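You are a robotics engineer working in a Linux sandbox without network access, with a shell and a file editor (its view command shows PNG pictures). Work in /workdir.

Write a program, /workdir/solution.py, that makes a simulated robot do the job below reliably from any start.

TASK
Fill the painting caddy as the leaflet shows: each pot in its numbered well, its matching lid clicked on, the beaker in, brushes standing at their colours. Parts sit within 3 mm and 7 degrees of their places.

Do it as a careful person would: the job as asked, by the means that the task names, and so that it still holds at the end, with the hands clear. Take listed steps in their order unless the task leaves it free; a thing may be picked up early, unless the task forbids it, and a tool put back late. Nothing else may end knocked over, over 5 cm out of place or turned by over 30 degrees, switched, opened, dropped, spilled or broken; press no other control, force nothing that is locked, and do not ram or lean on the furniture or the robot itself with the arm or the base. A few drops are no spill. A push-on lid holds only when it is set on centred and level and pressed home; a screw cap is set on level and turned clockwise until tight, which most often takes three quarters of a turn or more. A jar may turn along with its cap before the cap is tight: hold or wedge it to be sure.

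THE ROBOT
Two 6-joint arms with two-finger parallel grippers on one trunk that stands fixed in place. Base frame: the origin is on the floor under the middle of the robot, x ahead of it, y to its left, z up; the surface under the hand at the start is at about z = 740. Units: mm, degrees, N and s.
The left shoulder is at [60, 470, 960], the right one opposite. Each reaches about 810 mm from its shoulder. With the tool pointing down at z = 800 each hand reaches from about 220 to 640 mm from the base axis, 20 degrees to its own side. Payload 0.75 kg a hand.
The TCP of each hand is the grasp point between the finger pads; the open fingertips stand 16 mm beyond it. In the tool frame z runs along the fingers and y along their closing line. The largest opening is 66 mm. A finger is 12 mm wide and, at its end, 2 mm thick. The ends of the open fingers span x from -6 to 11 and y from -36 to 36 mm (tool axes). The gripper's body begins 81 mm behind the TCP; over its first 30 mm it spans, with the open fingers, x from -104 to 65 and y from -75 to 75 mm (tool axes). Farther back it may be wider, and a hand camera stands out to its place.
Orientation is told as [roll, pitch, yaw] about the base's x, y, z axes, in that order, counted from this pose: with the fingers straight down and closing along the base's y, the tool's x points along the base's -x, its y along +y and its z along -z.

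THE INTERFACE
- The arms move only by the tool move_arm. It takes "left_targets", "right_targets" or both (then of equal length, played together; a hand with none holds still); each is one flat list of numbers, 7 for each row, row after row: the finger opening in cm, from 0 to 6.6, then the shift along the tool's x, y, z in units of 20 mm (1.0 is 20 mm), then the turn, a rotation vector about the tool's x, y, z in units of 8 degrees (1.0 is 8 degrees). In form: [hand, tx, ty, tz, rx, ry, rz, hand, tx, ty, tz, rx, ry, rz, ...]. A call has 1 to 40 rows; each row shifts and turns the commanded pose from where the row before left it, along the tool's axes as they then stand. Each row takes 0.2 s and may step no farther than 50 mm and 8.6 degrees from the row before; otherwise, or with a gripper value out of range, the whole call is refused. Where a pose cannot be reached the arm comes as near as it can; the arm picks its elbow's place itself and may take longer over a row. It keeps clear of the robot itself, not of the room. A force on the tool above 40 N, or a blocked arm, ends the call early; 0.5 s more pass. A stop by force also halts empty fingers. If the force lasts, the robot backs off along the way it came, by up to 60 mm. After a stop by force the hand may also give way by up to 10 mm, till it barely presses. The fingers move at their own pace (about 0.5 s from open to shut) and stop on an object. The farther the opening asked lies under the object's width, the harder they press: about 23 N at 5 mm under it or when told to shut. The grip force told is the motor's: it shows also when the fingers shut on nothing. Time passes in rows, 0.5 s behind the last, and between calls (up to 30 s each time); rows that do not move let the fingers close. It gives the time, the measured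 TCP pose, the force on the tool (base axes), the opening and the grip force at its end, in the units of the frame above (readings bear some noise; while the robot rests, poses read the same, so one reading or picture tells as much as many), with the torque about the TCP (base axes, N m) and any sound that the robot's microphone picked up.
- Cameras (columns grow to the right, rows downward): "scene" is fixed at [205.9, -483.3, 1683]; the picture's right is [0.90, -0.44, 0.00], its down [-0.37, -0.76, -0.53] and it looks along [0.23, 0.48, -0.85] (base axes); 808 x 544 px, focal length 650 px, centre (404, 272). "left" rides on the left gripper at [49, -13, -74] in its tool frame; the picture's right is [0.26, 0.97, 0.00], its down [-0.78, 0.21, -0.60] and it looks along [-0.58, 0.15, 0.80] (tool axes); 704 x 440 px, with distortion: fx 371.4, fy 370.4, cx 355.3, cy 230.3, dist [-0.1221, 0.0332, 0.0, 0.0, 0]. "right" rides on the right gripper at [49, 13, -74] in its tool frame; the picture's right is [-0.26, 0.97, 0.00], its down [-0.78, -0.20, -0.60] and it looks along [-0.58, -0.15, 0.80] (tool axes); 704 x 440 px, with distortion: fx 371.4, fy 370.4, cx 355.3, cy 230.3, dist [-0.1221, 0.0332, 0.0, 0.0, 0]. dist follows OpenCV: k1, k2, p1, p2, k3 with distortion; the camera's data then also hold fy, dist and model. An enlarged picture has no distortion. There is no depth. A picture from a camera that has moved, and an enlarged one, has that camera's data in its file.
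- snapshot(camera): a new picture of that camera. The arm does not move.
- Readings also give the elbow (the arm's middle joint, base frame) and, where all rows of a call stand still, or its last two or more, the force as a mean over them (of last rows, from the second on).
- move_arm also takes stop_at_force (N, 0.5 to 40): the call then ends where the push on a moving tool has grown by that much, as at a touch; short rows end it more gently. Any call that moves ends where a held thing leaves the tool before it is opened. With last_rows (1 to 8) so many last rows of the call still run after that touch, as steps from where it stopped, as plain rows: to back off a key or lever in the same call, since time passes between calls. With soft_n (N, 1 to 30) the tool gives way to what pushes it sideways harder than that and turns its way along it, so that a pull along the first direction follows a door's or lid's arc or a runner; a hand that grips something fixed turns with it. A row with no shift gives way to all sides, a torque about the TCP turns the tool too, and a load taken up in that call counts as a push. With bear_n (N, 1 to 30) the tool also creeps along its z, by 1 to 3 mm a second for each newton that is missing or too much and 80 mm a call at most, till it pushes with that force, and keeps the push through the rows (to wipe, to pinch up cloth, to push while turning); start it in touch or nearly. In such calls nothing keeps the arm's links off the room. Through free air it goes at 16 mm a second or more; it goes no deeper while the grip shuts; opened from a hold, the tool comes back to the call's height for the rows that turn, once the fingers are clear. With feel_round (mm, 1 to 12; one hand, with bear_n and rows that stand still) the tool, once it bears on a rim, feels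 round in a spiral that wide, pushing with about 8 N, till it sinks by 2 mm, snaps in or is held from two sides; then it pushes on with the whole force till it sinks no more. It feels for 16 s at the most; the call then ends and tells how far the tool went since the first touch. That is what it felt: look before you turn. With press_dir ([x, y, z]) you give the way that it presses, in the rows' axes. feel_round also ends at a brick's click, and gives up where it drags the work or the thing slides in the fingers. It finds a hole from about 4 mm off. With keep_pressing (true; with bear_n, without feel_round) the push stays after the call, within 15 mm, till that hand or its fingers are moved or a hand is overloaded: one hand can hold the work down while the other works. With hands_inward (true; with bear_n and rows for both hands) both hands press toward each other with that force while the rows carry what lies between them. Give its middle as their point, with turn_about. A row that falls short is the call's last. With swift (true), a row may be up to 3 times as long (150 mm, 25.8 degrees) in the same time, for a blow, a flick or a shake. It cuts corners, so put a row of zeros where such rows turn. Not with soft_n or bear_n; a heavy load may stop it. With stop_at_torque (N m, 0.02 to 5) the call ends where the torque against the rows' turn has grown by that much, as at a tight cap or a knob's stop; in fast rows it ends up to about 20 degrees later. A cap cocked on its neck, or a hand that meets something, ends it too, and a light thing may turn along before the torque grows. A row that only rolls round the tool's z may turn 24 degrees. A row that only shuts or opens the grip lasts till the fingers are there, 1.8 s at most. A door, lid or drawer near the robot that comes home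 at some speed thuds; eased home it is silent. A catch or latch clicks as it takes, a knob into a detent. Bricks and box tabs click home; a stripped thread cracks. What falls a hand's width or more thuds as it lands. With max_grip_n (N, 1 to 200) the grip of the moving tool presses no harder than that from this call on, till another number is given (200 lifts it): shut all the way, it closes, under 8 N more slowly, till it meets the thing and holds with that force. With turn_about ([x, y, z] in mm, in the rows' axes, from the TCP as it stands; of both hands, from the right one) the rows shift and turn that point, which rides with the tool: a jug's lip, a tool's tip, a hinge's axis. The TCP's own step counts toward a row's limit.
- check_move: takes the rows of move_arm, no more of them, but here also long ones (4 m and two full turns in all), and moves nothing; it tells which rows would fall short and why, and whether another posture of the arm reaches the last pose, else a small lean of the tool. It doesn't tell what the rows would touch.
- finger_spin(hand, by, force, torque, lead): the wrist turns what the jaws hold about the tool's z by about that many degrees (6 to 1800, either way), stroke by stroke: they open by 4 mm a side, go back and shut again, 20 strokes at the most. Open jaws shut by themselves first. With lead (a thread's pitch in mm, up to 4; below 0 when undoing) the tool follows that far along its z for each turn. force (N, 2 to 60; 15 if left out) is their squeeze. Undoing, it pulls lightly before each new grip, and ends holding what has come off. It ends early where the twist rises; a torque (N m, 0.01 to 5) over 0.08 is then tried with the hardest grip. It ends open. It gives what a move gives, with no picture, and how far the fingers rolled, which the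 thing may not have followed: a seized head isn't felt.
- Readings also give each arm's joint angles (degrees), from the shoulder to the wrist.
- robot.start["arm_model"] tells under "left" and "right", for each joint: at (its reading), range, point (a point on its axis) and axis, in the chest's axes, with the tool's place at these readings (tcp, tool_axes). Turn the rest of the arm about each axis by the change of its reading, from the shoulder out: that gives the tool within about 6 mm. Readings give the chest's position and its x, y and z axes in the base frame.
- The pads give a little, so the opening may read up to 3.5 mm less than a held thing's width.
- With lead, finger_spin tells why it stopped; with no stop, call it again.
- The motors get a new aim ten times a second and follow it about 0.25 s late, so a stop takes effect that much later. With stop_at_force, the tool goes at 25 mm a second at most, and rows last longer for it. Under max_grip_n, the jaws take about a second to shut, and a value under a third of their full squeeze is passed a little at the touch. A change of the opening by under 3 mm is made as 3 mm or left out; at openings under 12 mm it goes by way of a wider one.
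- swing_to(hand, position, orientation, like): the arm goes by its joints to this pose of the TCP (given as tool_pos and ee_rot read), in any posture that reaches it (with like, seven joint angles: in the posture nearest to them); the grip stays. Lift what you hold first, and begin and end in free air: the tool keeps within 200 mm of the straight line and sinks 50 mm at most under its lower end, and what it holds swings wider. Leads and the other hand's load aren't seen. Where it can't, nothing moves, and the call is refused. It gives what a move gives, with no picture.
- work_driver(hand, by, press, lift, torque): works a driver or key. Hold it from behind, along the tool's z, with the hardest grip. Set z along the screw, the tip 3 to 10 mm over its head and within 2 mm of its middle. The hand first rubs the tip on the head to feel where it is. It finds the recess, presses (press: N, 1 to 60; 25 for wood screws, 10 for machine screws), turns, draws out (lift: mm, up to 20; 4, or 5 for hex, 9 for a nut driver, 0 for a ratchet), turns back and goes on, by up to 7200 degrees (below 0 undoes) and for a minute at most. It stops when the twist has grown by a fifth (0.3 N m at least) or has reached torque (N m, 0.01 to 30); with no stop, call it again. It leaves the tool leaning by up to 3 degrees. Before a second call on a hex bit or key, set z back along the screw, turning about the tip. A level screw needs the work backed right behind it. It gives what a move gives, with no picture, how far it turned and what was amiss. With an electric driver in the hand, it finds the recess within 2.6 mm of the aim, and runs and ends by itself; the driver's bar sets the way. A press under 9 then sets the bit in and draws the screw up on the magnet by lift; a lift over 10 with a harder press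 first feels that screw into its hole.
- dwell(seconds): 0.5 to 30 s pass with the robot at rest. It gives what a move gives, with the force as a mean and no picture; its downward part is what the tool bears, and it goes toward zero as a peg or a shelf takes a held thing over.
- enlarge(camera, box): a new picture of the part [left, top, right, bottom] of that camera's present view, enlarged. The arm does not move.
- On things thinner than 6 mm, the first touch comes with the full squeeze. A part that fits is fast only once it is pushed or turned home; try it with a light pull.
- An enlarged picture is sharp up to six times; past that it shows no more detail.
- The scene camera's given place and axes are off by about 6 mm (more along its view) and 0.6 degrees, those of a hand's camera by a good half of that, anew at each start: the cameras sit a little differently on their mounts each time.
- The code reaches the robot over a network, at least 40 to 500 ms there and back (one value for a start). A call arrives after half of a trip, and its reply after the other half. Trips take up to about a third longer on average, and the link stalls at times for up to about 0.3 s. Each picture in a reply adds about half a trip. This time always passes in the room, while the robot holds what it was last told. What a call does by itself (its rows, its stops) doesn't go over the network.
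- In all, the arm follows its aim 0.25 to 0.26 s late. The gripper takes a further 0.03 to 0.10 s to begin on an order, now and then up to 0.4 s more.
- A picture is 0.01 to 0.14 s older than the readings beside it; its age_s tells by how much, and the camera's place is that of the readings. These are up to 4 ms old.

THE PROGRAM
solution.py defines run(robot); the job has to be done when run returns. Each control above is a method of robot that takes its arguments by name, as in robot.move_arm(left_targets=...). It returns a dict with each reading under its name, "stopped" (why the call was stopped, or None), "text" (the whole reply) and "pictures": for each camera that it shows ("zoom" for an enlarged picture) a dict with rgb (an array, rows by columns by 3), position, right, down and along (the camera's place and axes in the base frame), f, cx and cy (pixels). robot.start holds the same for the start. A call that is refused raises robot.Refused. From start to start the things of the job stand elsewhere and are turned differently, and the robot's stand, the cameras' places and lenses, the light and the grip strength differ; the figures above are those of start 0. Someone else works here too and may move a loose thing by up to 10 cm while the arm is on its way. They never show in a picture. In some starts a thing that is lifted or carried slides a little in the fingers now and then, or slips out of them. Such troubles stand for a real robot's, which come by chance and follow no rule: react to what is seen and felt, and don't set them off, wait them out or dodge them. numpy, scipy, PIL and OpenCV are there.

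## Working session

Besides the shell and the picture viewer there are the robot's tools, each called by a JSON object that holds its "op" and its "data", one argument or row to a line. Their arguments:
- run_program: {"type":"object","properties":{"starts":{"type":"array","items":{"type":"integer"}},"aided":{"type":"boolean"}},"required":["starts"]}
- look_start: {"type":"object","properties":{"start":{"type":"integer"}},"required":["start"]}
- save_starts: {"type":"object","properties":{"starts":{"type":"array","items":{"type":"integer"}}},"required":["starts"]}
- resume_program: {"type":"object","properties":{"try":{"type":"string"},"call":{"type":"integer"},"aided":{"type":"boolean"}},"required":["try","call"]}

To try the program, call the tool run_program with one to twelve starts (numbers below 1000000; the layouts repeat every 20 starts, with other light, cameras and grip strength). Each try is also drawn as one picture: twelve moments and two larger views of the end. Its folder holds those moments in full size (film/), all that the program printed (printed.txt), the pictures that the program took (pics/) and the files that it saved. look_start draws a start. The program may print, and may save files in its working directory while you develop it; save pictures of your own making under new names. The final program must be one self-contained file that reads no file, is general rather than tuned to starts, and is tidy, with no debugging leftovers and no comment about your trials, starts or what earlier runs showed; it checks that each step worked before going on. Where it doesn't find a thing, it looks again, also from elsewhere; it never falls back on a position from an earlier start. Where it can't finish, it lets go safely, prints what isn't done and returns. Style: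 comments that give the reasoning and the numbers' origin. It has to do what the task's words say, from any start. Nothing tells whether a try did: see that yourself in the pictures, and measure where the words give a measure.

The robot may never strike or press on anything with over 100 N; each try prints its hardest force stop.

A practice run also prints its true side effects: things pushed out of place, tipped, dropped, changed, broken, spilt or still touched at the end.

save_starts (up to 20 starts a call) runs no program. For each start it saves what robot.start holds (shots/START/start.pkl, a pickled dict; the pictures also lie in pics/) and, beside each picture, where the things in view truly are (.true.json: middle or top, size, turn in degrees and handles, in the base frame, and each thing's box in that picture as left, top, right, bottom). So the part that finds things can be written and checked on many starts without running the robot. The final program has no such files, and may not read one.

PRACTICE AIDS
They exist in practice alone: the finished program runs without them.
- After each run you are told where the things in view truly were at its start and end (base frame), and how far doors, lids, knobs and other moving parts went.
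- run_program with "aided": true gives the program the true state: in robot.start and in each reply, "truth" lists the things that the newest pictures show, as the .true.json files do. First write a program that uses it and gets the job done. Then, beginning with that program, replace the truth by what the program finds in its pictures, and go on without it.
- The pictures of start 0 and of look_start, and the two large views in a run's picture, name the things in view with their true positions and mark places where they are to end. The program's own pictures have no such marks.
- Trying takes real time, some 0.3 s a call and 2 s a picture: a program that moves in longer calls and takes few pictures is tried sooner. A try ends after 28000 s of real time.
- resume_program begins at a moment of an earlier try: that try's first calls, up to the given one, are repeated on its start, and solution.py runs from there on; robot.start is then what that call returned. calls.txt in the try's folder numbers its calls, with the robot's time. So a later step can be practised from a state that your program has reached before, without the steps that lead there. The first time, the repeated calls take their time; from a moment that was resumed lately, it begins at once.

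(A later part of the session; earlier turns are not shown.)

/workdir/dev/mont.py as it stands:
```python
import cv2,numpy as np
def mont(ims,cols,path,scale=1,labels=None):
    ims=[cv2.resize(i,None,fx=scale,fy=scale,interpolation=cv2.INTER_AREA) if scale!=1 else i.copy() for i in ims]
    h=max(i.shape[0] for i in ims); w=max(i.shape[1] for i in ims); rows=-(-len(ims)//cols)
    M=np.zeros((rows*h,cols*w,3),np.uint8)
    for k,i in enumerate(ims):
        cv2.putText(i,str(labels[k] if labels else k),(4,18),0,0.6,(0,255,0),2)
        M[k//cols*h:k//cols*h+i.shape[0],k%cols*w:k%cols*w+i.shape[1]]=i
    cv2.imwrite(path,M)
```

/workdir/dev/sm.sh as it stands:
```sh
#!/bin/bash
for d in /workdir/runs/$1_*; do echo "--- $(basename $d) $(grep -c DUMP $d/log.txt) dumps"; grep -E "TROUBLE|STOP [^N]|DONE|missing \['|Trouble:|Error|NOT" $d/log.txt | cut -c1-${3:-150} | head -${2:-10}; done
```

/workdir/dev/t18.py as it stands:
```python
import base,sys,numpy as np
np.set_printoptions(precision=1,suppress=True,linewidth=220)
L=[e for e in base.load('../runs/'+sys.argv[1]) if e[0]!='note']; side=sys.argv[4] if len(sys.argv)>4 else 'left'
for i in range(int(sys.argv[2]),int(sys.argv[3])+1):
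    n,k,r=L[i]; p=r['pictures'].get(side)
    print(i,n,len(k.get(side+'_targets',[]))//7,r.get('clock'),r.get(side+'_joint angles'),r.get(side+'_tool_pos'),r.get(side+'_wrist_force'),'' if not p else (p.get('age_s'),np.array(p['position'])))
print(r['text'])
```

{"op": "run_program", "data": {
  "starts": [1038,1078,2018,1077,3000,3001,3002,3003,3004,3005,3006,3007]
}}

```text
start 1038: the program ran to its end; ended at 939 s after 624 calls; force stops 0; side effects: none; picture: runs/029_start1038/film.png
truly, at the start (base frame, mm): painting caddy middle [556.0, 84.0, 764.0], turned -86.0 degrees; yellow paint pot middle [595.0, 429.0, 758.0], turned -90.0 degrees; orange paint pot middle [381.0, 420.0, 758.0], turned -91.0 degrees; red paint pot middle [613.0, 486.0, 758.0], turned -43.0 degrees; pink paint pot middle [332.0, 228.0, 758.0], turned -111.0 degrees; purple paint pot middle [513.0, 554.0, 758.0], turned -67.0 degrees; blue paint pot middle [495.0, 480.0, 758.0], turned -30.0 degrees; green paint pot middle [423.0, 347.0, 758.0], turned -132.0 degrees; black paint pot middle [501.0, 291.0, 758.0], turned -105.0 degrees; rinse beaker middle [653.0, 305.0, 775.0], turned -113.0 degrees; teal class brush middle [543.0, -341.0, 756.0], turned -72.0 degrees; white class brush middle [557.0, -383.0, 756.0], turned -72.0 degrees; orange class brush middle [530.0, -298.0, 756.0], turned -72.0 degrees; yellow pot lid middle [526.0, -179.0, 745.0], turned -93.0 degrees; orange pot lid middle [685.0, -116.0, 745.0], turned -93.0 degrees; red pot lid middle [371.0, -2.0, 745.0], turned -107.0 degrees
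truly, at the end (base frame, mm): painting caddy middle [556.0, 84.0, 764.0], turned -86.0 degrees; yellow paint pot middle [590.0, 214.0, 774.0], turned -126.0 degrees; orange paint pot middle [594.0, 158.0, 774.0], turned -128.0 degrees; red paint pot middle [597.0, 102.0, 774.0], turned -78.0 degrees; pink paint pot middle [601.0, 46.0, 774.0], turned -124.0 degrees; purple paint pot middle [522.0, 210.0, 774.0], turned -91.0 degrees; blue paint pot middle [526.0, 154.0, 774.0], turned -65.0 degrees; black paint pot middle [533.0, 42.0, 774.0], turned -125.0 degrees; rinse beaker middle [533.0, -34.0, 791.0], turned -144.0 degrees; teal class brush middle [613.0, 2.0, 836.0], turned -9.0 degrees; white class brush middle [616.0, -29.0, 836.0], turned -52.0 degrees; orange class brush middle [617.0, -58.0, 836.0], turned -40.0 degrees; yellow pot lid middle [590.0, 214.0, 790.0], turned -47.0 degrees; orange pot lid middle [594.0, 158.0, 790.0], turned -83.0 degrees; red pot lid middle [597.0, 102.0, 790.0], turned -102.0 degrees; pink pot lid middle [601.0, 46.0, 790.0], turned -22.0 degrees
The caddy is filled.

start 1078: the program ran to its end; ended at 1310 s after 727 calls; force stops 0; side effects: none; picture: runs/029_start1078/film.png
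truly, at the start (base frame, mm): painting caddy middle [556.0, 84.0, 764.0], turned -86.0 degrees; yellow paint pot middle [595.0, 429.0, 758.0], turned -90.0 degrees; orange paint pot middle [381.0, 420.0, 758.0], turned -91.0 degrees; red paint pot middle [613.0, 486.0, 758.0], turned -43.0 degrees; pink paint pot middle [332.0, 228.0, 758.0], turned -111.0 degrees; purple paint pot middle [513.0, 554.0, 758.0], turned -67.0 degrees; blue paint pot middle [495.0, 480.0, 758.0], turned -30.0 degrees; green paint pot middle [423.0, 347.0, 758.0], turned -132.0 degrees; black paint pot middle [501.0, 291.0, 758.0], turned -105.0 degrees; rinse beaker middle [653.0, 305.0, 775.0], turned -113.0 degrees; teal class brush middle [543.0, -341.0, 756.0], turned -72.0 degrees; white class brush middle [557.0, -383.0, 756.0], turned -72.0 degrees; orange class brush middle [530.0, -298.0, 756.0], turned -72.0 degrees; yellow pot lid middle [526.0, -179.0, 745.0], turned -93.0 degrees; orange pot lid middle [685.0, -116.0, 745.0], turned -93.0 degrees; red pot lid middle [371.0, -2.0, 745.0], turned -107.0 degrees
truly, at the end (base frame, mm): painting caddy middle [556.0, 84.0, 764.0], turned -86.0 degrees; yellow paint pot middle [590.0, 214.0, 774.0], turned -112.0 degrees; orange paint pot middle [594.0, 158.0, 774.0], turned -111.0 degrees; red paint pot middle [597.0, 102.0, 774.0], turned -79.0 degrees; pink paint pot middle [601.0, 46.0, 774.0], turned -124.0 degrees; purple paint pot middle [523.0, 210.0, 774.0], turned -107.0 degrees; black paint pot middle [533.0, 42.0, 774.0], turned -126.0 degrees; rinse beaker middle [533.0, -34.0, 791.0], turned -144.0 degrees; teal class brush middle [614.0, 2.0, 836.0], turned -8.0 degrees; white class brush middle [616.0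, -28.0, 836.0], turned -52.0 degrees; orange class brush middle [617.0, -58.0, 836.0], turned -37.0 degrees; yellow pot lid middle [590.0, 214.0, 790.0], turned -47.0 degrees; orange pot lid middle [594.0, 158.0, 790.0], turned -65.0 degrees; red pot lid middle [597.0, 102.0, 790.0], turned -101.0 degrees; pink pot lid middle [601.0, 46.0, 790.0], turned -67.0 degrees; purple pot lid middle [523.0, 210.0, 790.0], turned -55.0 degrees
The caddy is filled.

start 2018: the program ran to its end; ended at 1254 s after 702 calls; force stops 0; side effects: none; picture: runs/029_start2018/film.png
truly, at the start (base frame, mm): painting caddy middle [556.0, 84.0, 764.0], turned -86.0 degrees; yellow paint pot middle [595.0, 429.0, 758.0], turned -90.0 degrees; orange paint pot middle [381.0, 420.0, 758.0], turned -91.0 degrees; red paint pot middle [613.0, 486.0, 758.0], turned -43.0 degrees; pink paint pot middle [332.0, 228.0, 758.0], turned -111.0 degrees; purple paint pot middle [513.0, 554.0, 758.0], turned -67.0 degrees; blue paint pot middle [495.0, 480.0, 758.0], turned -30.0 degrees; green paint pot middle [423.0, 347.0, 758.0], turned -132.0 degrees; black paint pot middle [501.0, 291.0, 758.0], turned -105.0 degrees; rinse beaker middle [653.0, 305.0, 775.0], turned -113.0 degrees; teal class brush middle [543.0, -341.0, 756.0], turned -72.0 degrees; white class brush middle [557.0, -383.0, 756.0], turned -72.0 degrees; orange class brush middle [530.0, -298.0, 756.0], turned -72.0 degrees; yellow pot lid middle [526.0, -179.0, 745.0], turned -93.0 degrees; orange pot lid middle [685.0, -116.0, 745.0], turned -93.0 degrees; red pot lid middle [371.0, -2.0, 745.0], turned -107.0 degrees
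truly, at the end (base frame, mm): painting caddy middle [556.0, 84.0, 764.0], turned -86.0 degrees; orange paint pot middle [594.0, 158.0, 774.0], turned -125.0 degrees; red paint pot middle [597.0, 102.0, 774.0], turned -78.0 degrees; pink paint pot middle [601.0, 46.0, 774.0], turned -122.0 degrees; black paint pot middle [533.0, 42.0, 774.0], turned -124.0 degrees; rinse beaker middle [534.0, -34.0, 791.0], turned -144.0 degrees; teal class brush middle [614.0, 1.0, 836.0], turned -7.0 degrees; white class brush middle [616.0, -28.0, 836.0], turned -52.0 degrees; orange class brush middle [617.0, -58.0, 836.0], turned -41.0 degrees; yellow pot lid middle [590.0, 214.0, 790.0], turned -48.0 degrees; orange pot lid middle [594.0, 158.0, 790.0], turned -49.0 degrees; red pot lid middle [597.0, 102.0, 790.0], turned -103.0 degrees; pink pot lid middle [601.0, 46.0, 790.0], turned -24.0 degrees; purple pot lid middle [522.0, 210.0, 790.0], turned -53.0 degrees; green pot lid middle [529.0, 98.0, 790.0], turned -26.0 degrees; black pot lid middle [533.0, 42.0, 790.0], turned -62.0 degrees
The caddy is filled.

start 1077: the program ran to its end; ended at 1025 s after 678 calls; force stops 0; side effects: none; picture: runs/029_start1077/film.png
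truly, at the start (base frame, mm): painting caddy middle [577.0, 86.0, 764.0], turned -87.0 degrees; yellow paint pot middle [557.0, 388.0, 758.0], turned -51.0 degrees; orange paint pot middle [432.0, 444.0, 758.0], turned -76.0 degrees; red paint pot middle [595.0, 538.0, 758.0], turned -18.0 degrees; pink paint pot middle [389.0, 277.0, 758.0], turned -138.0 degrees; purple paint pot middle [466.0, 508.0, 758.0], turned -79.0 degrees; blue paint pot middle [534.0, 462.0, 758.0], turned -72.0 degrees; green paint pot middle [455.0, 349.0, 758.0], turned -114.0 degrees; black paint pot middle [452.0, 236.0, 758.0], turned -108.0 degrees; rinse beaker middle [761.0, 356.0, 775.0], turned -63.0 degrees; teal class brush middle [558.0, -319.0, 756.0], turned -90.0 degrees; white class brush middle [557.0, -363.0, 756.0], turned -90.0 degrees; orange class brush middle [558.0, -274.0, 756.0], turned -90.0 degrees; yellow pot lid middle [514.0, -210.0, 745.0], turned -96.0 degrees; orange pot lid middle [674.0, -130.0, 745.0], turned -86.0 degrees; red pot lid middle [401.0, -128.0, 745.0], turned -106.0 degrees
truly, at the end (base frame, mm): painting caddy middle [577.0, 86.0, 764.0], turned -87.0 degrees; yellow paint pot middle [612.0, 216.0, 774.0], turned -67.0 degrees; orange paint pot middle [615.0, 161.0, 774.0], turned -114.0 degrees; red paint pot middle [619.0, 104.0, 774.0], turned -73.0 degrees; pink paint pot middle [622.0, 48.0, 774.0], turned -158.0 degrees; purple paint pot middle [544.0, 212.0, 774.0], turned -112.0 degrees; blue paint pot middle [547.0, 157.0, 774.0], turned -105.0 degrees; green paint pot middle [551.0, 100.0, 774.0], turned -134.0 degrees; black paint pot middle [554.0, 45.0, 774.0], turned -120.0 degrees; rinse beaker middle [555.0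, -32.0, 791.0], turned -99.0 degrees; teal class brush middle [635.0, 3.0, 836.0], turned -63.0 degrees; white class brush middle [637.0, -26.0, 836.0], turned -53.0 degrees; orange class brush middle [639.0, -56.0, 836.0], turned -39.0 degrees; yellow pot lid middle [612.0, 216.0, 790.0], turned -73.0 degrees; orange pot lid middle [615.0, 161.0, 790.0], turned -36.0 degrees; red pot lid middle [619.0, 104.0, 790.0], turned -94.0 degrees
The caddy is filled.

start 3000: the program ran to its end; ended at 976 s after 691 calls; force stops 0; side effects: none; picture: runs/029_start3000/film.png
truly, at the start (base frame, mm): painting caddy middle [569.0, 119.0, 764.0], turned -90.0 degrees; yellow paint pot middle [617.0, 434.0, 758.0], turned -98.0 degrees; orange paint pot middle [412.0, 464.0, 758.0], turned -72.0 degrees; red paint pot middle [606.0, 523.0, 758.0], turned -56.0 degrees; pink paint pot middle [392.0, 295.0, 758.0], turned -135.0 degrees; purple paint pot middle [503.0, 530.0, 758.0], turned -95.0 degrees; blue paint pot middle [529.0, 384.0, 758.0], turned -33.0 degrees; green paint pot middle [448.0, 395.0, 758.0], turned -84.0 degrees; black paint pot middle [558.0, 326.0, 758.0], turned -92.0 degrees; rinse beaker middle [701.0, 379.0, 775.0], turned -99.0 degrees; teal class brush middle [624.0, -332.0, 756.0], turned -96.0 degrees; white class brush middle [620.0, -376.0, 756.0], turned -96.0 degrees; orange class brush middle [629.0, -287.0, 756.0], turned -96.0 degrees; yellow pot lid middle [525.0, -202.0, 745.0], turned -80.0 degrees; orange pot lid middle [655.0, -87.0, 745.0], turned -73.0 degrees; red pot lid middle [432.0, -4.0, 745.0], turned -113.0 degrees
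truly, at the end (base frame, mm): painting caddy middle [569.0, 119.0, 764.0], turned -90.0 degrees; yellow paint pot middle [611.0, 247.0, 774.0], turned -116.0 degrees; orange paint pot middle [611.0, 191.0, 774.0], turned -68.0 degrees; red paint pot middle [610.0, 135.0, 774.0], turned -108.0 degrees; pink paint pot middle [611.0, 78.0, 774.0], turned -157.0 degrees; purple paint pot middle [542.0, 247.0, 774.0], turned -113.0 degrees; blue paint pot middle [542.0, 191.0, 774.0], turned -67.0 degrees; green paint pot middle [543.0, 135.0, 774.0], turned -108.0 degrees; black paint pot middle [542.0, 79.0, 774.0], turned -117.0 degrees; rinse beaker middle [539.0, 3.0, 791.0], turned -136.0 degrees; teal class brush middle [621.0, 33.0, 836.0], turned -4.0 degrees; white class brush middle [621.0, 3.0, 836.0], turned -67.0 degrees; orange class brush middle [621.0, -27.0, 836.0], turned -36.0 degrees; yellow pot lid middle [611.0, 247.0, 790.0], turned -14.0 degrees; orange pot lid middle [611.0, 191.0, 790.0], turned -18.0 degrees; red pot lid middle [610.0, 135.0, 790.0], turned -107.0 degrees
The caddy is filled.

start 3001: the program ran to its end; ended at 1011 s after 703 calls; force stops 0; side effects: none; picture: runs/029_start3001/film.png
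truly, at the start (base frame, mm): painting caddy middle [587.0, 88.0, 764.0], turned -86.0 degrees; yellow paint pot middle [554.0, 396.0, 758.0], turned -89.0 degrees; orange paint pot middle [365.0, 422.0, 758.0], turned -115.0 degrees; red paint pot middle [458.0, 456.0, 758.0], turned -52.0 degrees; pink paint pot middle [381.0, 273.0, 758.0], turned -144.0 degrees; purple paint pot middle [599.0, 535.0, 758.0], turned -114.0 degrees; blue paint pot middle [588.0, 468.0, 758.0], turned -71.0 degrees; green paint pot middle [460.0, 366.0, 758.0], turned -136.0 degrees; black paint pot middle [508.0, 296.0, 758.0], turned -63.0 degrees; rinse beaker middle [618.0, 315.0, 775.0], turned -103.0 degrees; teal class brush middle [655.0, -314.0, 756.0], turned -120.0 degrees; white class brush middle [633.0, -352.0, 756.0], turned -120.0 degrees; orange class brush middle [678.0, -275.0, 756.0], turned -120.0 degrees; yellow pot lid middle [527.0, -227.0, 745.0], turned -91.0 degrees; orange pot lid middle [666.0, -120.0, 745.0], turned -81.0 degrees; red pot lid middle [443.0, -59.0, 745.0], turned -115.0 degrees
truly, at the end (base frame, mm): painting caddy middle [580.0, 91.0, 764.0], turned -89.0 degrees; yellow paint pot middle [621.0, 220.0, 774.0], turned -105.0 degrees; orange paint pot middle [621.0, 164.0, 774.0], turned -148.0 degrees; red paint pot middle [622.0, 108.0, 774.0], turned -98.0 degrees; pink paint pot middle [623.0, 51.0, 774.0], turned -165.0 degrees; purple paint pot middle [552.0, 219.0, 774.0], turned -148.0 degrees; blue paint pot middle [554.0, 162.0, 774.0], turned -119.0 degrees; green paint pot middle [554.0, 107.0, 774.0], turned -157.0 degrees; black paint pot middle [555.0, 51.0, 774.0], turned -82.0 degrees; rinse beaker middle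 [552.0, -25.0, 791.0], turned -135.0 degrees; teal class brush middle [634.0, 6.0, 836.0], turned -66.0 degrees; white class brush middle [634.0, -24.0, 836.0], turned -40.0 degrees; orange class brush middle [635.0, -54.0, 836.0], turned -7.0 degrees; yellow pot lid middle [621.0, 220.0, 790.0], turned -35.0 degrees; orange pot lid middle [621.0, 164.0, 790.0], turned -47.0 degrees; red pot lid middle [622.0, 108.0, 790.0], turned -108.0 degrees
The caddy is filled.

start 3002: the program ran to its end; ended at 947 s after 615 calls; force stops 0; side effects: none; picture: runs/029_start3002/film.png
truly, at the start (base frame, mm): painting caddy middle [563.0, 107.0, 764.0], turned -107.0 degrees; yellow paint pot middle [565.0, 381.0, 758.0], turned -93.0 degrees; orange paint pot middle [371.0, 372.0, 758.0], turned -109.0 degrees; red paint pot middle [641.0, 438.0, 758.0], turned -64.0 degrees; pink paint pot middle [372.0, 303.0, 758.0], turned -161.0 degrees; purple paint pot middle [500.0, 570.0, 758.0], turned -91.0 degrees; blue paint pot middle [484.0, 448.0, 758.0], turned -48.0 degrees; green paint pot middle [464.0, 387.0, 758.0], turned -90.0 degrees; black paint pot middle [524.0, 325.0, 758.0], turned -87.0 degrees; rinse beaker middle [735.0, 268.0, 775.0], turned -92.0 degrees; teal class brush middle [489.0, -322.0, 756.0], turned -101.0 degrees; white class brush middle [481.0, -365.0, 756.0], turned -101.0 degrees; orange class brush middle [498.0, -277.0, 756.0], turned -101.0 degrees; yellow pot lid middle [526.0, -185.0, 745.0], turned -71.0 degrees; orange pot lid middle [679.0, -106.0, 745.0], turned -79.0 degrees; red pot lid middle [403.0, 18.0, 745.0], turned -89.0 degrees
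truly, at the end (base frame, mm): painting caddy middle [563.0, 107.0, 764.0], turned -107.0 degrees; yellow paint pot middle [641.0, 218.0, 774.0], turned -108.0 degrees; orange paint pot middle [624.0, 164.0, 774.0], turned -106.0 degrees; red paint pot middle [608.0, 110.0, 774.0], turned -79.0 degrees; pink paint pot middle [591.0, 56.0, 774.0], turned 157.0 degrees; purple paint pot middle [576.0, 238.0, 774.0], turned -143.0 degrees; blue paint pot middle [560.0, 184.0, 774.0], turned -57.0 degrees; green paint pot middle [543.0, 131.0, 774.0], turned -99.0 degrees; black paint pot middle [526.0, 77.0, 774.0], turned -126.0 degrees; rinse beaker middle [500.0, 6.0, 791.0], turned -122.0 degrees; teal class brush middle [587.0, 10.0, 836.0], turned -36.0 degrees; white class brush middle [578.0, -18.0, 836.0], turned -64.0 degrees; orange class brush middle [570.0, -47.0, 836.0], turned -37.0 degrees; yellow pot lid middle [641.0, 218.0, 790.0], turned -7.0 degrees; orange pot lid middle [624.0, 164.0, 790.0], turned -49.0 degrees; red pot lid middle [608.0, 110.0, 790.0], turned -99.0 degrees
The caddy is filled.

start 3003: the program ran to its end; ended at 1049 s after 704 calls; force stops 0; side effects: none; picture: runs/029_start3003/film.png
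truly, at the start (base frame, mm): painting caddy middle [615.0, 108.0, 764.0], turned -85.0 degrees; yellow paint pot middle [407.0, 297.0, 758.0], turned -109.0 degrees; orange paint pot middle [400.0, 462.0, 758.0], turned -108.0 degrees; red paint pot middle [630.0, 518.0, 758.0], turned -79.0 degrees; pink paint pot middle [340.0, 280.0, 758.0], turned -156.0 degrees; purple paint pot middle [487.0, 511.0, 758.0], turned -103.0 degrees; blue paint pot middle [570.0, 439.0, 758.0], turned -41.0 degrees; green paint pot middle [431.0, 367.0, 758.0], turned -127.0 degrees; black paint pot middle [566.0, 359.0, 758.0], turned -80.0 degrees; rinse beaker middle [649.0, 346.0, 775.0], turned -94.0 degrees; teal class brush middle [508.0, -324.0, 756.0], turned -67.0 degrees; white class brush middle [525.0, -365.0, 756.0], turned -67.0 degrees; orange class brush middle [491.0, -283.0, 756.0], turned -67.0 degrees; yellow pot lid middle [517.0, -203.0, 745.0], turned -96.0 degrees; orange pot lid middle [663.0, -106.0, 745.0], turned -98.0 degrees; red pot lid middle [420.0, -87.0, 745.0], turned -100.0 degrees
truly, at the end (base frame, mm): painting caddy middle [594.0, 102.0, 764.0], turned -93.0 degrees; yellow paint pot middle [643.0, 227.0, 774.0], turned -104.0 degrees; orange paint pot middle [640.0, 171.0, 774.0], turned -148.0 degrees; red paint pot middle [637.0, 115.0, 774.0], turned -83.0 degrees; pink paint pot middle [634.0, 59.0, 774.0], turned -173.0 degrees; purple paint pot middle [576.0, 231.0, 774.0], turned -133.0 degrees; blue paint pot middle [573.0, 175.0, 774.0], turned -82.0 degrees; green paint pot middle [570.0, 119.0, 774.0], turned -159.0 degrees; black paint pot middle [566.0, 63.0, 774.0], turned -122.0 degrees; rinse beaker middle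 [557.0, -12.0, 791.0], turned -126.0 degrees; teal class brush middle [641.0, 13.0, 836.0], turned -18.0 degrees; white class brush middle [639.0, -17.0, 836.0], turned -68.0 degrees; orange class brush middle [637.0, -47.0, 836.0], turned -52.0 degrees; yellow pot lid middle [643.0, 227.0, 790.0], turned -72.0 degrees; orange pot lid middle [640.0, 171.0, 790.0], turned -54.0 degrees; red pot lid middle [637.0, 115.0, 790.0], turned -106.0 degrees
The caddy is filled.

start 3004: the program ran to its end; ended at 985 s after 653 calls; force stops 0; side effects: none; picture: runs/029_start3004/film.png
truly, at the start (base frame, mm): painting caddy middle [570.0, 86.0, 764.0], turned -96.0 degrees; yellow paint pot middle [572.0, 396.0, 758.0], turned -100.0 degrees; orange paint pot middle [410.0, 386.0, 758.0], turned -128.0 degrees; red paint pot middle [412.0, 455.0, 758.0], turned -28.0 degrees; pink paint pot middle [395.0, 271.0, 758.0], turned -107.0 degrees; purple paint pot middle [402.0, 522.0, 758.0], turned -120.0 degrees; blue paint pot middle [471.0, 456.0, 758.0], turned -54.0 degrees; green paint pot middle [484.0, 336.0, 758.0], turned -142.0 degrees; black paint pot middle [557.0, 311.0, 758.0], turned -81.0 degrees; rinse beaker middle [666.0, 397.0, 775.0], turned -67.0 degrees; teal class brush middle [575.0, -321.0, 756.0], turned -72.0 degrees; white class brush middle [589.0, -363.0, 756.0], turned -72.0 degrees; orange class brush middle [561.0, -278.0, 756.0], turned -72.0 degrees; yellow pot lid middle [515.0, -183.0, 745.0], turned -97.0 degrees; orange pot lid middle [650.0, -124.0, 745.0], turned -98.0 degrees; red pot lid middle [344.0, -28.0, 745.0], turned -77.0 degrees
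truly, at the end (base frame, mm): painting caddy middle [570.0, 86.0, 764.0], turned -96.0 degrees; yellow paint pot middle [626.0, 208.0, 774.0], turned -115.0 degrees; orange paint pot middle [620.0, 153.0, 774.0], turned -160.0 degrees; red paint pot middle [614.0, 97.0, 774.0], turned -75.0 degrees; pink paint pot middle [608.0, 41.0, 774.0], turned -129.0 degrees; purple paint pot middle [559.0, 216.0, 774.0], turned 175.0 degrees; blue paint pot middle [552.0, 160.0, 774.0], turned -100.0 degrees; green paint pot middle [546.0, 105.0, 774.0], turned -177.0 degrees; black paint pot middle [539.0, 49.0, 774.0], turned -118.0 degrees; rinse beaker middle [528.0, -26.0, 791.0], turned -107.0 degrees; teal class brush middle [613.0, -5.0, 836.0], turned -35.0 degrees; white class brush middle [609.0, -35.0, 836.0], turned -111.0 degrees; orange class brush middle [606.0, -65.0, 836.0], turned -40.0 degrees; yellow pot lid middle [626.0, 208.0, 790.0], turned -45.0 degrees; orange pot lid middle [620.0, 153.0, 790.0], turned -81.0 degrees; red pot lid middle [614.0, 97.0, 790.0], turned -82.0 degrees
The caddy is filled.

start 3005: the program ran to its end; ended at 1125 s after 734 calls; force stops 0; side effects: none; picture: runs/029_start3005/film.png
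truly, at the start (base frame, mm): painting caddy middle [549.0, 92.0, 764.0], turned -99.0 degrees; yellow paint pot middle [571.0, 385.0, 758.0], turned -62.0 degrees; orange paint pot middle [441.0, 460.0, 758.0], turned -107.0 degrees; red paint pot middle [556.0, 539.0, 758.0], turned -59.0 degrees; pink paint pot middle [373.0, 282.0, 758.0], turned -142.0 degrees; purple paint pot middle [360.0, 435.0, 758.0], turned -106.0 degrees; blue paint pot middle [579.0, 467.0, 758.0], turned -83.0 degrees; green paint pot middle [442.0, 349.0, 758.0], turned -145.0 degrees; black paint pot middle [544.0, 301.0, 758.0], turned -81.0 degrees; rinse beaker middle [620.0, 308.0, 775.0], turned -80.0 degrees; teal class brush middle [637.0, -318.0, 756.0], turned -117.0 degrees; white class brush middle [617.0, -357.0, 756.0], turned -117.0 degrees; orange class brush middle [658.0, -278.0, 756.0], turned -117.0 degrees; yellow pot lid middle [397.0, -170.0, 745.0], turned -94.0 degrees; orange pot lid middle [666.0, -116.0, 745.0], turned -81.0 degrees; red pot lid middle [367.0, -26.0, 745.0], turned -96.0 degrees
truly, at the end (base frame, mm): painting caddy middle [549.0, 92.0, 764.0], turned -99.0 degrees; yellow paint pot middle [612.0, 212.0, 774.0], turned -78.0 degrees; orange paint pot middle [603.0, 156.0, 774.0], turned -149.0 degrees; red paint pot middle [593.0, 102.0, 774.0], turned -115.0 degrees; pink paint pot middle [584.0, 46.0, 774.0], turned -164.0 degrees; purple paint pot middle [544.0, 223.0, 774.0], turned -97.0 degrees; blue paint pot middle [536.0, 168.0, 774.0], turned -131.0 degrees; green paint pot middle [527.0, 112.0, 774.0], turned 180.0 degrees; black paint pot middle [517.0, 57.0, 774.0], turned -120.0 degrees; rinse beaker middle [501.0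, -17.0, 791.0], turned -112.0 degrees; teal class brush middle [587.0, -1.0, 836.0], turned -13.0 degrees; white class brush middle [582.0, -31.0, 836.0], turned -32.0 degrees; orange class brush middle [577.0, -60.0, 836.0], turned -7.0 degrees; yellow pot lid middle [612.0, 212.0, 790.0], turned -54.0 degrees; orange pot lid middle [603.0, 156.0, 790.0], turned -63.0 degrees; red pot lid middle [593.0, 102.0, 790.0], turned -87.0 degrees
The caddy is filled.

start 3006: the program ran to its end; ended at 1279 s after 692 calls; force stops 0; side effects: none; picture: runs/029_start3006/film.png
truly, at the start (base frame, mm): painting caddy middle [607.0, 103.0, 764.0], turned -100.0 degrees; yellow paint pot middle [561.0, 396.0, 758.0], turned -81.0 degrees; orange paint pot middle [407.0, 358.0, 758.0], turned -96.0 degrees; red paint pot middle [632.0, 527.0, 758.0], turned -57.0 degrees; pink paint pot middle [355.0, 243.0, 758.0], turned -136.0 degrees; purple paint pot middle [399.0, 478.0, 758.0], turned -78.0 degrees; blue paint pot middle [541.0, 494.0, 758.0], turned -26.0 degrees; green paint pot middle [340.0, 341.0, 758.0], turned -147.0 degrees; black paint pot middle [441.0, 294.0, 758.0], turned -118.0 degrees; rinse beaker middle [768.0, 297.0, 775.0], turned -105.0 degrees; teal class brush middle [683.0, -337.0, 756.0], turned -87.0 degrees; white class brush middle [685.0, -381.0, 756.0], turned -87.0 degrees; orange class brush middle [680.0, -292.0, 756.0], turned -87.0 degrees; yellow pot lid middle [535.0, -213.0, 745.0], turned -94.0 degrees; orange pot lid middle [657.0, -109.0, 745.0], turned -67.0 degrees; red pot lid middle [391.0, -22.0, 745.0], turned -55.0 degrees
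truly, at the end (base frame, mm): painting caddy middle [607.0, 103.0, 764.0], turned -100.0 degrees; yellow paint pot middle [671.0, 222.0, 774.0], turned -171.0 degrees; orange paint pot middle [662.0, 167.0, 774.0], turned -91.0 degrees; red paint pot middle [651.0, 112.0, 774.0], turned -80.0 degrees; pink paint pot middle [642.0, 56.0, 774.0], turned -118.0 degrees; purple paint pot middle [603.0, 234.0, 774.0], turned -103.0 degrees; blue paint pot middle [594.0, 178.0, 774.0], turned -42.0 degrees; green paint pot middle [584.0, 124.0, 774.0], turned -171.0 degrees; black paint pot middle [575.0, 68.0, 774.0], turned -144.0 degrees; rinse beaker middle [558.0, -6.0, 791.0], turned -135.0 degrees; teal class brush middle [644.0, 10.0, 836.0], turned -62.0 degrees; white class brush middle [639.0, -20.0, 836.0], turned -68.0 degrees; orange class brush middle [634.0, -49.0, 836.0], turned -39.0 degrees; yellow pot lid middle [671.0, 222.0, 790.0], turned -36.0 degrees; orange pot lid middle [662.0, 167.0, 790.0], turned -48.0 degrees; red pot lid middle [651.0, 112.0, 790.0], turned -45.0 degrees
The caddy is filled.

start 3007: the program ran to its end; ended at 1248 s after 874 calls; force stops 0; side effects: caddy brush orange is still touched; picture: runs/029_start3007/film.png
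truly, at the start (base frame, mm): painting caddy middle [524.0, 14.0, 764.0], turned -89.0 degrees; yellow paint pot middle [535.0, 294.0, 758.0], turned -80.0 degrees; orange paint pot middle [381.0, 339.0, 758.0], turned -136.0 degrees; red paint pot middle [602.0, 457.0, 758.0], turned -58.0 degrees; pink paint pot middle [390.0, 221.0, 758.0], turned -143.0 degrees; purple paint pot middle [440.0, 446.0, 758.0], turned -93.0 degrees; blue paint pot middle [471.0, 371.0, 758.0], turned -101.0 degrees; green paint pot middle [474.0, 279.0, 758.0], turned -114.0 degrees; black paint pot middle [660.0, 140.0, 758.0], turned -61.0 degrees; rinse beaker middle [623.0, 284.0, 775.0], turned -58.0 degrees; teal class brush middle [458.0, -417.0, 756.0], turned -95.0 degrees; white class brush middle [454.0, -460.0, 756.0], turned -95.0 degrees; orange class brush middle [462.0, -372.0, 756.0], turned -95.0 degrees; yellow pot lid middle [532.0, -285.0, 745.0], turned -103.0 degrees; orange pot lid middle [652.0, -120.0, 745.0], turned -66.0 degrees; red pot lid middle [391.0, -224.0, 745.0], turned -115.0 degrees
truly, at the end (base frame, mm): painting caddy middle [520.0, 16.0, 764.0], turned -91.0 degrees; yellow paint pot middle [566.0, 143.0, 774.0], turned -76.0 degrees; orange paint pot middle [564.0, 87.0, 774.0], turned -151.0 degrees; red paint pot middle [562.0, 31.0, 774.0], turned -97.0 degrees; pink paint pot middle [561.0, -25.0, 774.0], turned -166.0 degrees; purple paint pot middle [497.0, 145.0, 774.0], turned -157.0 degrees; blue paint pot middle [496.0, 88.0, 774.0], turned -143.0 degrees; green paint pot middle [495.0, 32.0, 774.0], turned -134.0 degrees; black paint pot middle [493.0, -23.0, 774.0], turned -82.0 degrees; rinse beaker middle [487.0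, -99.0, 791.0], turned -92.0 degrees; teal class brush middle [570.0, -71.0, 836.0], turned -41.0 degrees; white class brush middle [569.0, -101.0, 836.0], turned -65.0 degrees; orange class brush middle [321.0, -432.0, 946.0], turned -81.0 degrees; yellow pot lid middle [566.0, 143.0, 790.0], turned -48.0 degrees; orange pot lid middle [564.0, 87.0, 790.0], turned -11.0 degrees; red pot lid middle [562.0, 31.0, 790.0], turned -98.0 degrees
A step has not worked: the orange brush is not to be seen.
A step has not worked: the orange brush is not to be seen.
Not in place: orange brush.
```

```bash
cd /workdir/dev; ./sm.sh 029; n=$(grep -n "===== teal" ../runs/029_start3007/log.txt | head -1 | cut -d: -f1); tail -n +$n ../runs/029_start3007/log.txt | grep -v "seen" | cut -c1-170 | head -90
```

```text
--- 029_start1038 21 dumps
[624] DONE []
--- 029_start1077 21 dumps
[678] DONE []
--- 029_start1078 21 dumps
[174] TROUBLE the blue pot is no longer before the fingers
[727] DONE []
--- 029_start2018 21 dumps
[702] DONE []
--- 029_start3000 21 dumps
[691] DONE []
--- 029_start3001 21 dumps
[703] DONE []
--- 029_start3002 21 dumps
[615] DONE []
--- 029_start3003 21 dumps
[704] DONE []
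--- 029_start3004 21 dumps
[653] DONE []
--- 029_start3005 21 dumps
[734] DONE []
--- 029_start3006 21 dumps
[52] TROUBLE the yellow pot is no longer before the fingers
[692] DONE []
--- 029_start3007 22 dumps
[460] TROUBLE the purple lid is not in the fingers as it should be
[760] TROUBLE the orange brush does not go in
[815] TROUBLE the orange brush is not to be seen
[864] TROUBLE the orange brush is not to be seen
[874] NOT DONE ['orange brush']
[638] ===== teal brush
[643]   hover 65 73 [-0.39 -0.04  0.2  -0.01 -0.07 -0.17]
[643] fetch teal brush True [ 4.23 49.67 75.49  5.06 84.47  8.29] [ 37.44  40.49  90.54   0.   -11.03  -0.  ]
[645]   close 60 74 [ 0.45  0.05  0.58 -0.   -0.04  0.17]
[651]   shut [ 0.56 -0.87 -0.51] 11.4
[654]   hold 38 47 0 0 [-0.04 -0.35  0.19  0.54 -0.77  0.  ] 11.4
[657]   caddy_in 141 184 [ 0.79 -1.64  0.96 -0.1   0.05 -0.03]
[659]   caddy_in 109 133 [ 0.02  0.44  0.11  0.07 -0.1   0.07]
[659]   brush 123 126 [-2.28 -2.11  0.3  -0.38  0.87  0.  ] 0
[666]   ready [ 0.48 -0.3   0.6 ]
[667]   pushed 1 [-0.03 -0.6  -2.8 ] [-2.7 -1.   2. ] 11.4 False
[668]   pushed 3 [ 0.67 -1.01 -0.73] [-4.7 -3.7  6.9] 11.4 False
[674]   caddy_in 120 126 [ 0.81 -0.77  0.15  0.11  0.06  0.  ]
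[674]   check teal brush 67 79 [ 1.55 -1.19 -2.94  0.38  0.01 -0.  ] teal
[674] DUMP teal_brush
[674] ===== white brush
[679]   hover 58 70 [-2.29  0.13  0.18 -0.01 -0.11  0.08]
[679] fetch white brush True [-0.54 48.37 77.61  2.59 83.92  4.2 ] [ 35.33  37.88  95.93   0.   -13.81   0.  ]
[681]   close 60 74 [ 0.2   0.11  0.05 -0.   -0.05  0.  ]
[686]   shut [ 0.57 -0.44  0.39] 11.4
[689]   hold 36 48 -3 -16 [ 0.19  0.2  -0.03  0.02  0.28 -0.  ] 11.4
[692]   caddy_in 113 135 [ 0.3  -0.67  0.25  0.03  0.05 -0.03]
[694]   caddy_in 92 115 [ 0.86 -0.72  0.07 -0.   -0.05 -0.07]
[694]   brush 146 148 [-1.48 -2.72 -1.83 -0.71  0.13 -0.  ] 0
[697]   ready [ 0.01 -0.02 -0.94]
[698]   pushed 1 [ 1.   -1.18 -1.83] [-6.3 -4.1  3.1] 11.4 False
[699]   pushed 3 [-0.08 -1.5  -2.76] [-1.7 -2.8  6.4] 11.4 False
[705]   caddy_in 99 105 [ 1.27 -0.87  0.25  0.1  -0.02 -0.03]
[705]   check white brush 69 79 [ 0.31  0.08 -1.56 -0.04 -0.29  0.  ] white
[705] DUMP white_brush
[705] ===== orange brush
[710]   hover 61 72 [-0.49  0.39  1.03 -0.03 -0.32  0.08]
[710] fetch orange brush True [ 9.55 51.31 71.79  7.5  86.07 12.62] [ 33.09  35.53 100.81   0.   -16.34  -0.  ]
[712]   close 62 75 [ 0.11 -0.14  0.77 -0.01 -0.09 -0.  ]
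[716]   shut [-0.72  0.2   0.03] 11.4
[719]   hold 40 47 0 0 [ 0.38 -0.45  0.42  0.02 -0.43  0.  ] 11.4
[722]   caddy_in 23 108 [ 1.14 -1.03  0.61 -0.01 -0.07 -0.25]
[724]   caddy_in 15 113 [ 0.76 -1.44  0.15 -0.2   0.04  0.3 ]
[727] caddy 191 198 [-0.36 -0.08  0.3   0.09  0.18  0.03]
[730]   hold 43 46 0 0 [ 0.27  0.46 -0.07  0.42 -0.44 -0.  ] 11.4
[733]   caddy_in 35 103 [-1.41 -1.82 -0.48  0.16  0.01  0.01]
[735]   caddy_in 14 91 [ 0.65  1.13 -0.    0.04  0.    0.02]
[738] caddy 188 193 [0.   0.06 0.18 0.14 0.12 0.05]
[741]   hold 45 47 0 0 [ 0.25  0.17  0.11  0.12 -0.14  0.  ] 11.4
[744]   caddy_in 28 100 [ 0.26 -0.33 -0.33  0.11  0.08  0.06]
[746]   caddy_in 8 122 [-2.86  0.25 -0.88  0.03  0.01 -0.04]
[749] caddy 187 193 [ 0.03 -0.22  0.47  0.06  0.07  0.07]
[752]   hold 43 46 0 0 [ 0.23  0.15 -0.08  0.15 -0.27  0.  ] 11.4
[755]   caddy_in 34 111 [ 1.   -1.71 -0.74  0.31  0.06  0.16]
[757]   caddy_in 16 121 [-1.48  3.13 -0.28  0.05 -0.02 -0.08]
[760] caddy 195 199 [-0.17  0.16 -0.26  0.04  0.04 -0.04]
[760] TROUBLE the orange brush does not go in
[763] ===== orange brush
[818] DUMP orange_brush
[818] ===== orange brush
[820]   caddy_in 70 79 [ 1.33 -0.23 -0.81  0.39  0.06 -0.04]
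[820]   check orange brush 17 79 [-0.92  0.92 -0.62 -1.57 -0.87 -0.  ] None
[822]   caddy_in 98 103 [ 1.32 -3.17  0.89 -0.15  0.1  -0.07]
[822]   check orange brush 20 59 [-0.31  1.1  -1.05 -1.35 -0.84 -0.  ] orange
[824]   caddy_in 81 86 [ 1.02  0.01 -0.13  0.12  0.   -0.05]
[824]   check orange brush 20 79 [-0.83  0.49 -0.69 -1.04 -1.07 -0.  ] orange
[867] DUMP orange_brush
[869]   caddy_in 97 101 [ 0.04 -0.    0.58  0.   -0.05  0.08]
[869]   check yellow lid 69 74 [ 0.71 -0.38  0.03  0.58 -0.31  0.  ] yellow
[869]   caddy_in 97 101 [ 0.04 -0.    0.58  0.   -0.05  0.08]
[869]   check orange lid 69 74 [ 0.47  0.02  0.16  0.28 -0.54  0.  ] orange
[869]   caddy_in 97 101 [ 0.04 -0.    0.58  0.   -0.05  0.08]
[869]   check red lid 72 74 [ 0.24 -0.65 -0.23  0.33 -0.4   0.  ] red
[869]   caddy_in 97 101 [ 0.04 -0.    0.58  0.   -0.05  0.08]
[869]   check pink lid 30 35 [-0.26 -0.58  0.46 -0.   -0.61  0.  ] pink
[869]   caddy_in 97 101 [ 0.04 -0.    0.58  0.   -0.05  0.08]
[869]   check purple lid 65 73 [-0.11  0.24 -0.05  1.05 -0.14 -0.  ] purple
[869]   caddy_in 97 101 [ 0.04 -0.    0.58  0.   -0.05  0.08]
[869]   check blue lid 71 74 [ 0.2  -0.8  -0.2   0.89  0.14  0.  ] blue
[869]   caddy_in 97 101 [ 0.04 -0.    0.58  0.   -0.05  0.08]
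[869]   check green lid 53 57 [ 0.47 -0.89 -0.06  0.65 -0.33 -0.  ] green
[869]   caddy_in 97 101 [ 0.04 -0.    0.58  0.   -0.05  0.08]
[869]   check black lid 39 40 [ 0.12 -0.02 -0.09  0.74 -1.14  0.  ] black
[869]   caddy_in 97 101 [ 0.04 -0.    0.58  0.   -0.05  0.08]
[869]   check white beaker 17 17 [-0.18 -0.04 -0.01  0.02 -0.11 -0.  ] None
[869]   caddy_in 97 101 [ 0.04 -0.    0.58  0.   -0.05  0.08]
[869]   check teal brush 0 0 [0. 0. 0. 0. 0. 0.] None
[869]   caddy_in 97 101 [ 0.04 -0.    0.58  0.   -0.05  0.08]
[869]   check white brush 0 0 [0. 0. 0. 0. 0. 0.] None
[871]   caddy_in 145 153 [ 0.44  0.26  0.26  0.04 -0.06  0.01]
[871]   check white beaker 13 14 [-0.03 -0.01  0.    0.12 -0.44 -0.  ] None
[871]   caddy_in 145 153 [ 0.44  0.26  0.26  0.04 -0.06  0.01]
[871]   check teal brush 67 79 [ 0.62 -0.64 -2.15  0.17 -0.29  0.  ] teal
[871]   caddy_in 145 153 [ 0.44  0.26  0.26  0.04 -0.06  0.01]
[871]   check white brush 74 79 [-0.62  0.31 -0.83 -1.19 -0.54  0.  ] white
```

```bash
cd /workdir/dev; python3 t18.py 029_start3007 716 770 right | cut -c1-170 | head -56; cat sh2.py; python3 sh2.py 3 0.75 029_start3007:692,694,719,722,724,727,733,735,765
```

```text
716 move_arm 1 1003.1 [10.8, 51.9, 0.0, 71.1, 5.6, 86.4, 12.8] [476.0, -371.2, 761.3] [0.4, 0.4, 0.3] 
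717 move_arm 5 1004.8 [10.8, 49.8, 0.0, 71.1, 5.5, 88.7, 12.9] [475.9, -371.2, 781.4] [12.0, 1.6, -5.5] 
718 move_arm 21 1009.6 [34.5, 25.6, 0.0, 97.5, -1.1, -2.7, -1.2] [560.4, -126.3, 940.5] [9.0, 5.8, -3.2] 
719 snapshot 0 None None None None (0.044, array([ 481.6, -167.2,  935.2]))
720 move_arm 7 1011.7 [34.7, 30.2, 0.0, 99.9, -0.1, -9.5, -1.7] [556.4, -126.6, 894.0] [1.4, 2.4, 2.5] 
721 move_arm 0 1015.9 [34.7, 30.3, 0.0, 100.0, -0.1, -9.5, -1.7] [556.0, -126.7, 892.9] [1.1, 2.0, 2.5] 
722 snapshot 0 None None None None 
723 move_arm 0 1018.5 [34.7, 30.3, 0.0, 100.1, -0.1, -9.5, -1.7] [555.6, -126.8, 892.2] [0.7, 0.5, 2.9] 
724 snapshot 0 None None None None 
725 move_arm 17 1022.7 [10.1, -18.7, 0.0, 129.6, -2.2, 59.0, 0.3] [332.5, -428.2, 960.1] [6.0, 2.1, 1.2] 
726 move_arm 0 1024.9 [10.1, -18.8, 0.0, 129.7, -2.2, 59.0, 0.3] [332.2, -428.3, 959.8] [5.9, 2.4, 0.5] 
727 snapshot 0 None None None None 
728 move_arm 0 1028.2 [10.0, -18.8, 0.0, 129.7, -2.2, 59.0, 0.3] [331.6, -428.5, 959.4] [4.5, 2.2, 1.1] 
729 move_arm 16 1032.0 [34.2, 25.3, 0.0, 97.9, 0.5, -2.3, -2.6] [559.6, -129.9, 938.9] [-7.7, -5.0, 1.2] 
730 snapshot 0 None None None None (0.027, array([ 480.6, -170.3,  934.3]))
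731 move_arm 7 1034.1 [34.3, 30.0, 0.0, 99.1, -4.4, -7.8, 2.6] [558.3, -127.0, 896.5] [2.6, 0.0, 3.4] 
732 move_arm 0 1038.4 [34.4, 30.2, 0.0, 99.2, -4.4, -7.8, 2.5] [557.6, -127.0, 894.2] [0.8, -0.1, 3.3] 
733 snapshot 0 None None None None 
734 move_arm 0 1041.0 [34.4, 30.2, 0.0, 99.2, -4.4, -7.8, 2.5] [557.3, -126.9, 893.7] [-0.5, 0.0, 2.5] 
735 snapshot 0 None None None None 
736 move_arm 17 1045.2 [9.7, -19.0, 0.0, 129.5, -2.2, 59.5, -0.1] [331.8, -430.3, 961.5] [4.8, 1.9, -0.4] 
737 move_arm 0 1047.3 [9.7, -19.0, 0.0, 129.5, -2.1, 59.5, -0.1] [331.5, -430.3, 961.3] [4.3, 1.8, -0.6] 
738 snapshot 0 None None None None 
739 move_arm 0 1050.7 [9.6, -19.1, 0.0, 129.6, -2.1, 59.5, -0.1] [331.3, -430.5, 961.3] [5.2, 2.0, 1.2] 
740 move_arm 16 1054.5 [34.7, 25.4, 0.0, 97.3, -4.0, -1.4, 2.3] [557.8, -125.5, 939.4] [-5.6, -4.5, 1.4] 
741 snapshot 0 None None None None (0.056, array([ 479. , -166.2,  935.6]))
742 move_arm 7 1056.6 [34.3, 30.5, 0.0, 98.5, -1.2, -7.6, -0.9] [561.2, -126.9, 895.2] [0.6, 1.3, 2.1] 
743 move_arm 0 1061.0 [34.3, 30.7, 0.0, 98.6, -1.0, -7.6, -0.9] [560.9, -127.9, 892.8] [-1.1, -0.8, 2.5] 
744 snapshot 0 None None None None 
745 move_arm 0 1063.6 [34.3, 30.8, 0.0, 98.6, -1.0, -7.6, -0.9] [560.9, -128.2, 892.4] [-0.5, -0.4, 2.5] 
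746 snapshot 0 None None None None 
747 move_arm 17 1067.8 [10.3, -18.8, 0.0, 129.2, -2.3, 59.7, 0.7] [332.5, -427.6, 962.2] [6.2, 3.1, 1.4] 
748 move_arm 0 1070.0 [10.2, -18.8, 0.0, 129.2, -2.2, 59.7, 0.7] [332.1, -427.7, 962.0] [5.7, 1.7, -0.1] 
749 snapshot 0 None None None None 
750 move_arm 0 1073.3 [10.2, -18.9, 0.0, 129.3, -2.2, 59.7, 0.7] [331.4, -427.9, 961.5] [4.9, 1.6, 0.0] 
751 move_arm 16 1077.1 [34.5, 25.8, 0.0, 96.6, -6.5, -0.6, 4.6] [560.4, -126.2, 938.6] [-7.4, -5.5, 1.4] 
752 snapshot 0 None None None None (0.054, array([ 481.4, -166.9,  935.3]))
753 move_arm 7 1079.2 [34.4, 30.2, 0.0, 98.9, -1.4, -7.2, -0.6] [559.1, -128.1, 895.2] [2.3, 0.6, 3.9] 
754 move_arm 0 1083.5 [34.3, 30.2, 0.0, 99.0, -1.4, -7.3, -0.6] [559.1, -129.0, 893.8] [1.1, 0.8, 2.9] 
755 snapshot 0 None None None None 
756 move_arm 0 1086.0 [34.3, 30.3, 0.0, 99.0, -1.4, -7.3, -0.6] [559.1, -129.2, 893.1] [0.7, -0.1, 3.0] 
757 snapshot 0 None None None None 
758 move_arm 15 1089.8 [10.0, -18.4, 0.0, 129.6, -2.4, 58.8, 0.3] [333.1, -428.8, 958.4] [5.5, 2.4, 0.4] 
759 move_arm 0 1092.0 [10.0, -18.4, 0.0, 129.7, -2.3, 58.8, 0.3] [332.7, -428.9, 958.1] [5.2, 1.7, 0.8] 
760 snapshot 0 None None None None 
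761 move_arm 0 1092.9 [9.9, -18.4, 0.0, 129.7, -2.3, 58.8, 0.3] [332.6, -429.0, 958.0] [4.7, 1.6, 0.0] 
762 move_arm 0 1093.7 [9.9, -18.5, 0.0, 129.7, -2.3, 58.8, 0.3] [332.7, -429.1, 957.8] [4.2, 2.2, 0.4] 
763 move_arm 0 1095.4 [9.9, -18.5, 0.0, 129.8, -2.3, 58.8, 0.3] [332.5, -429.2, 957.7] [3.8, 2.6, -0.6] 
764 move_arm 0 1098.6 [9.9, -18.5, 0.0, 129.8, -2.3, 58.8, 0.2] [332.2, -429.4, 957.5] [3.2, 1.8, 0.8] 
765 move_arm 8 1100.8 [16.2, 22.7, 0.0, 95.6, -2.1, 72.0, -0.3] [444.8, -365.0, 874.8] [-9.2, -3.9, -0.2] 
766 snapshot 0 None None None None (0.055, array([ 408.1, -360.6,  955.3]))
767 move_arm 5 1102.7 [16.9, 17.7, 0.0, 95.3, -2.1, 77.1, -0.2] [434.5, -363.5, 914.0] [-0.1, -1.2, -4.3] 
768 snapshot 0 None None None None (0.055, array([ 397. , -359.3,  994.4]))
769 move_arm 5 1104.6 [17.3, 13.7, 0.0, 92.9, -2.1, 83.6, 0.0] [425.9, -363.5, 955.5] [-0.7, -1.8, -5.5] 
770 snapshot 0 None None None None (0.041, array([ 388.3, -359.1, 1035.8]))
taken
import sys,base,cv2,re,show
from mont import mont
S=[]; cache={}
for a in sys.argv[3:]:
    run,ns=a.split(':'); 
    if run not in cache: cache[run]=show.shots(run)
    for n in ns.split(','): S+=[(run[-4:]+' '+s[0],s[1]) for s in cache[run] if s[0].split(' ')[0]==n]
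mont([cv2.resize(base.img(s[1]),(704,440),interpolation=cv2.INTER_AREA) for s in S],int(sys.argv[1]),'/workdir/tmp/m.png',float(sys.argv[2]),[s[0] for s in S])
```

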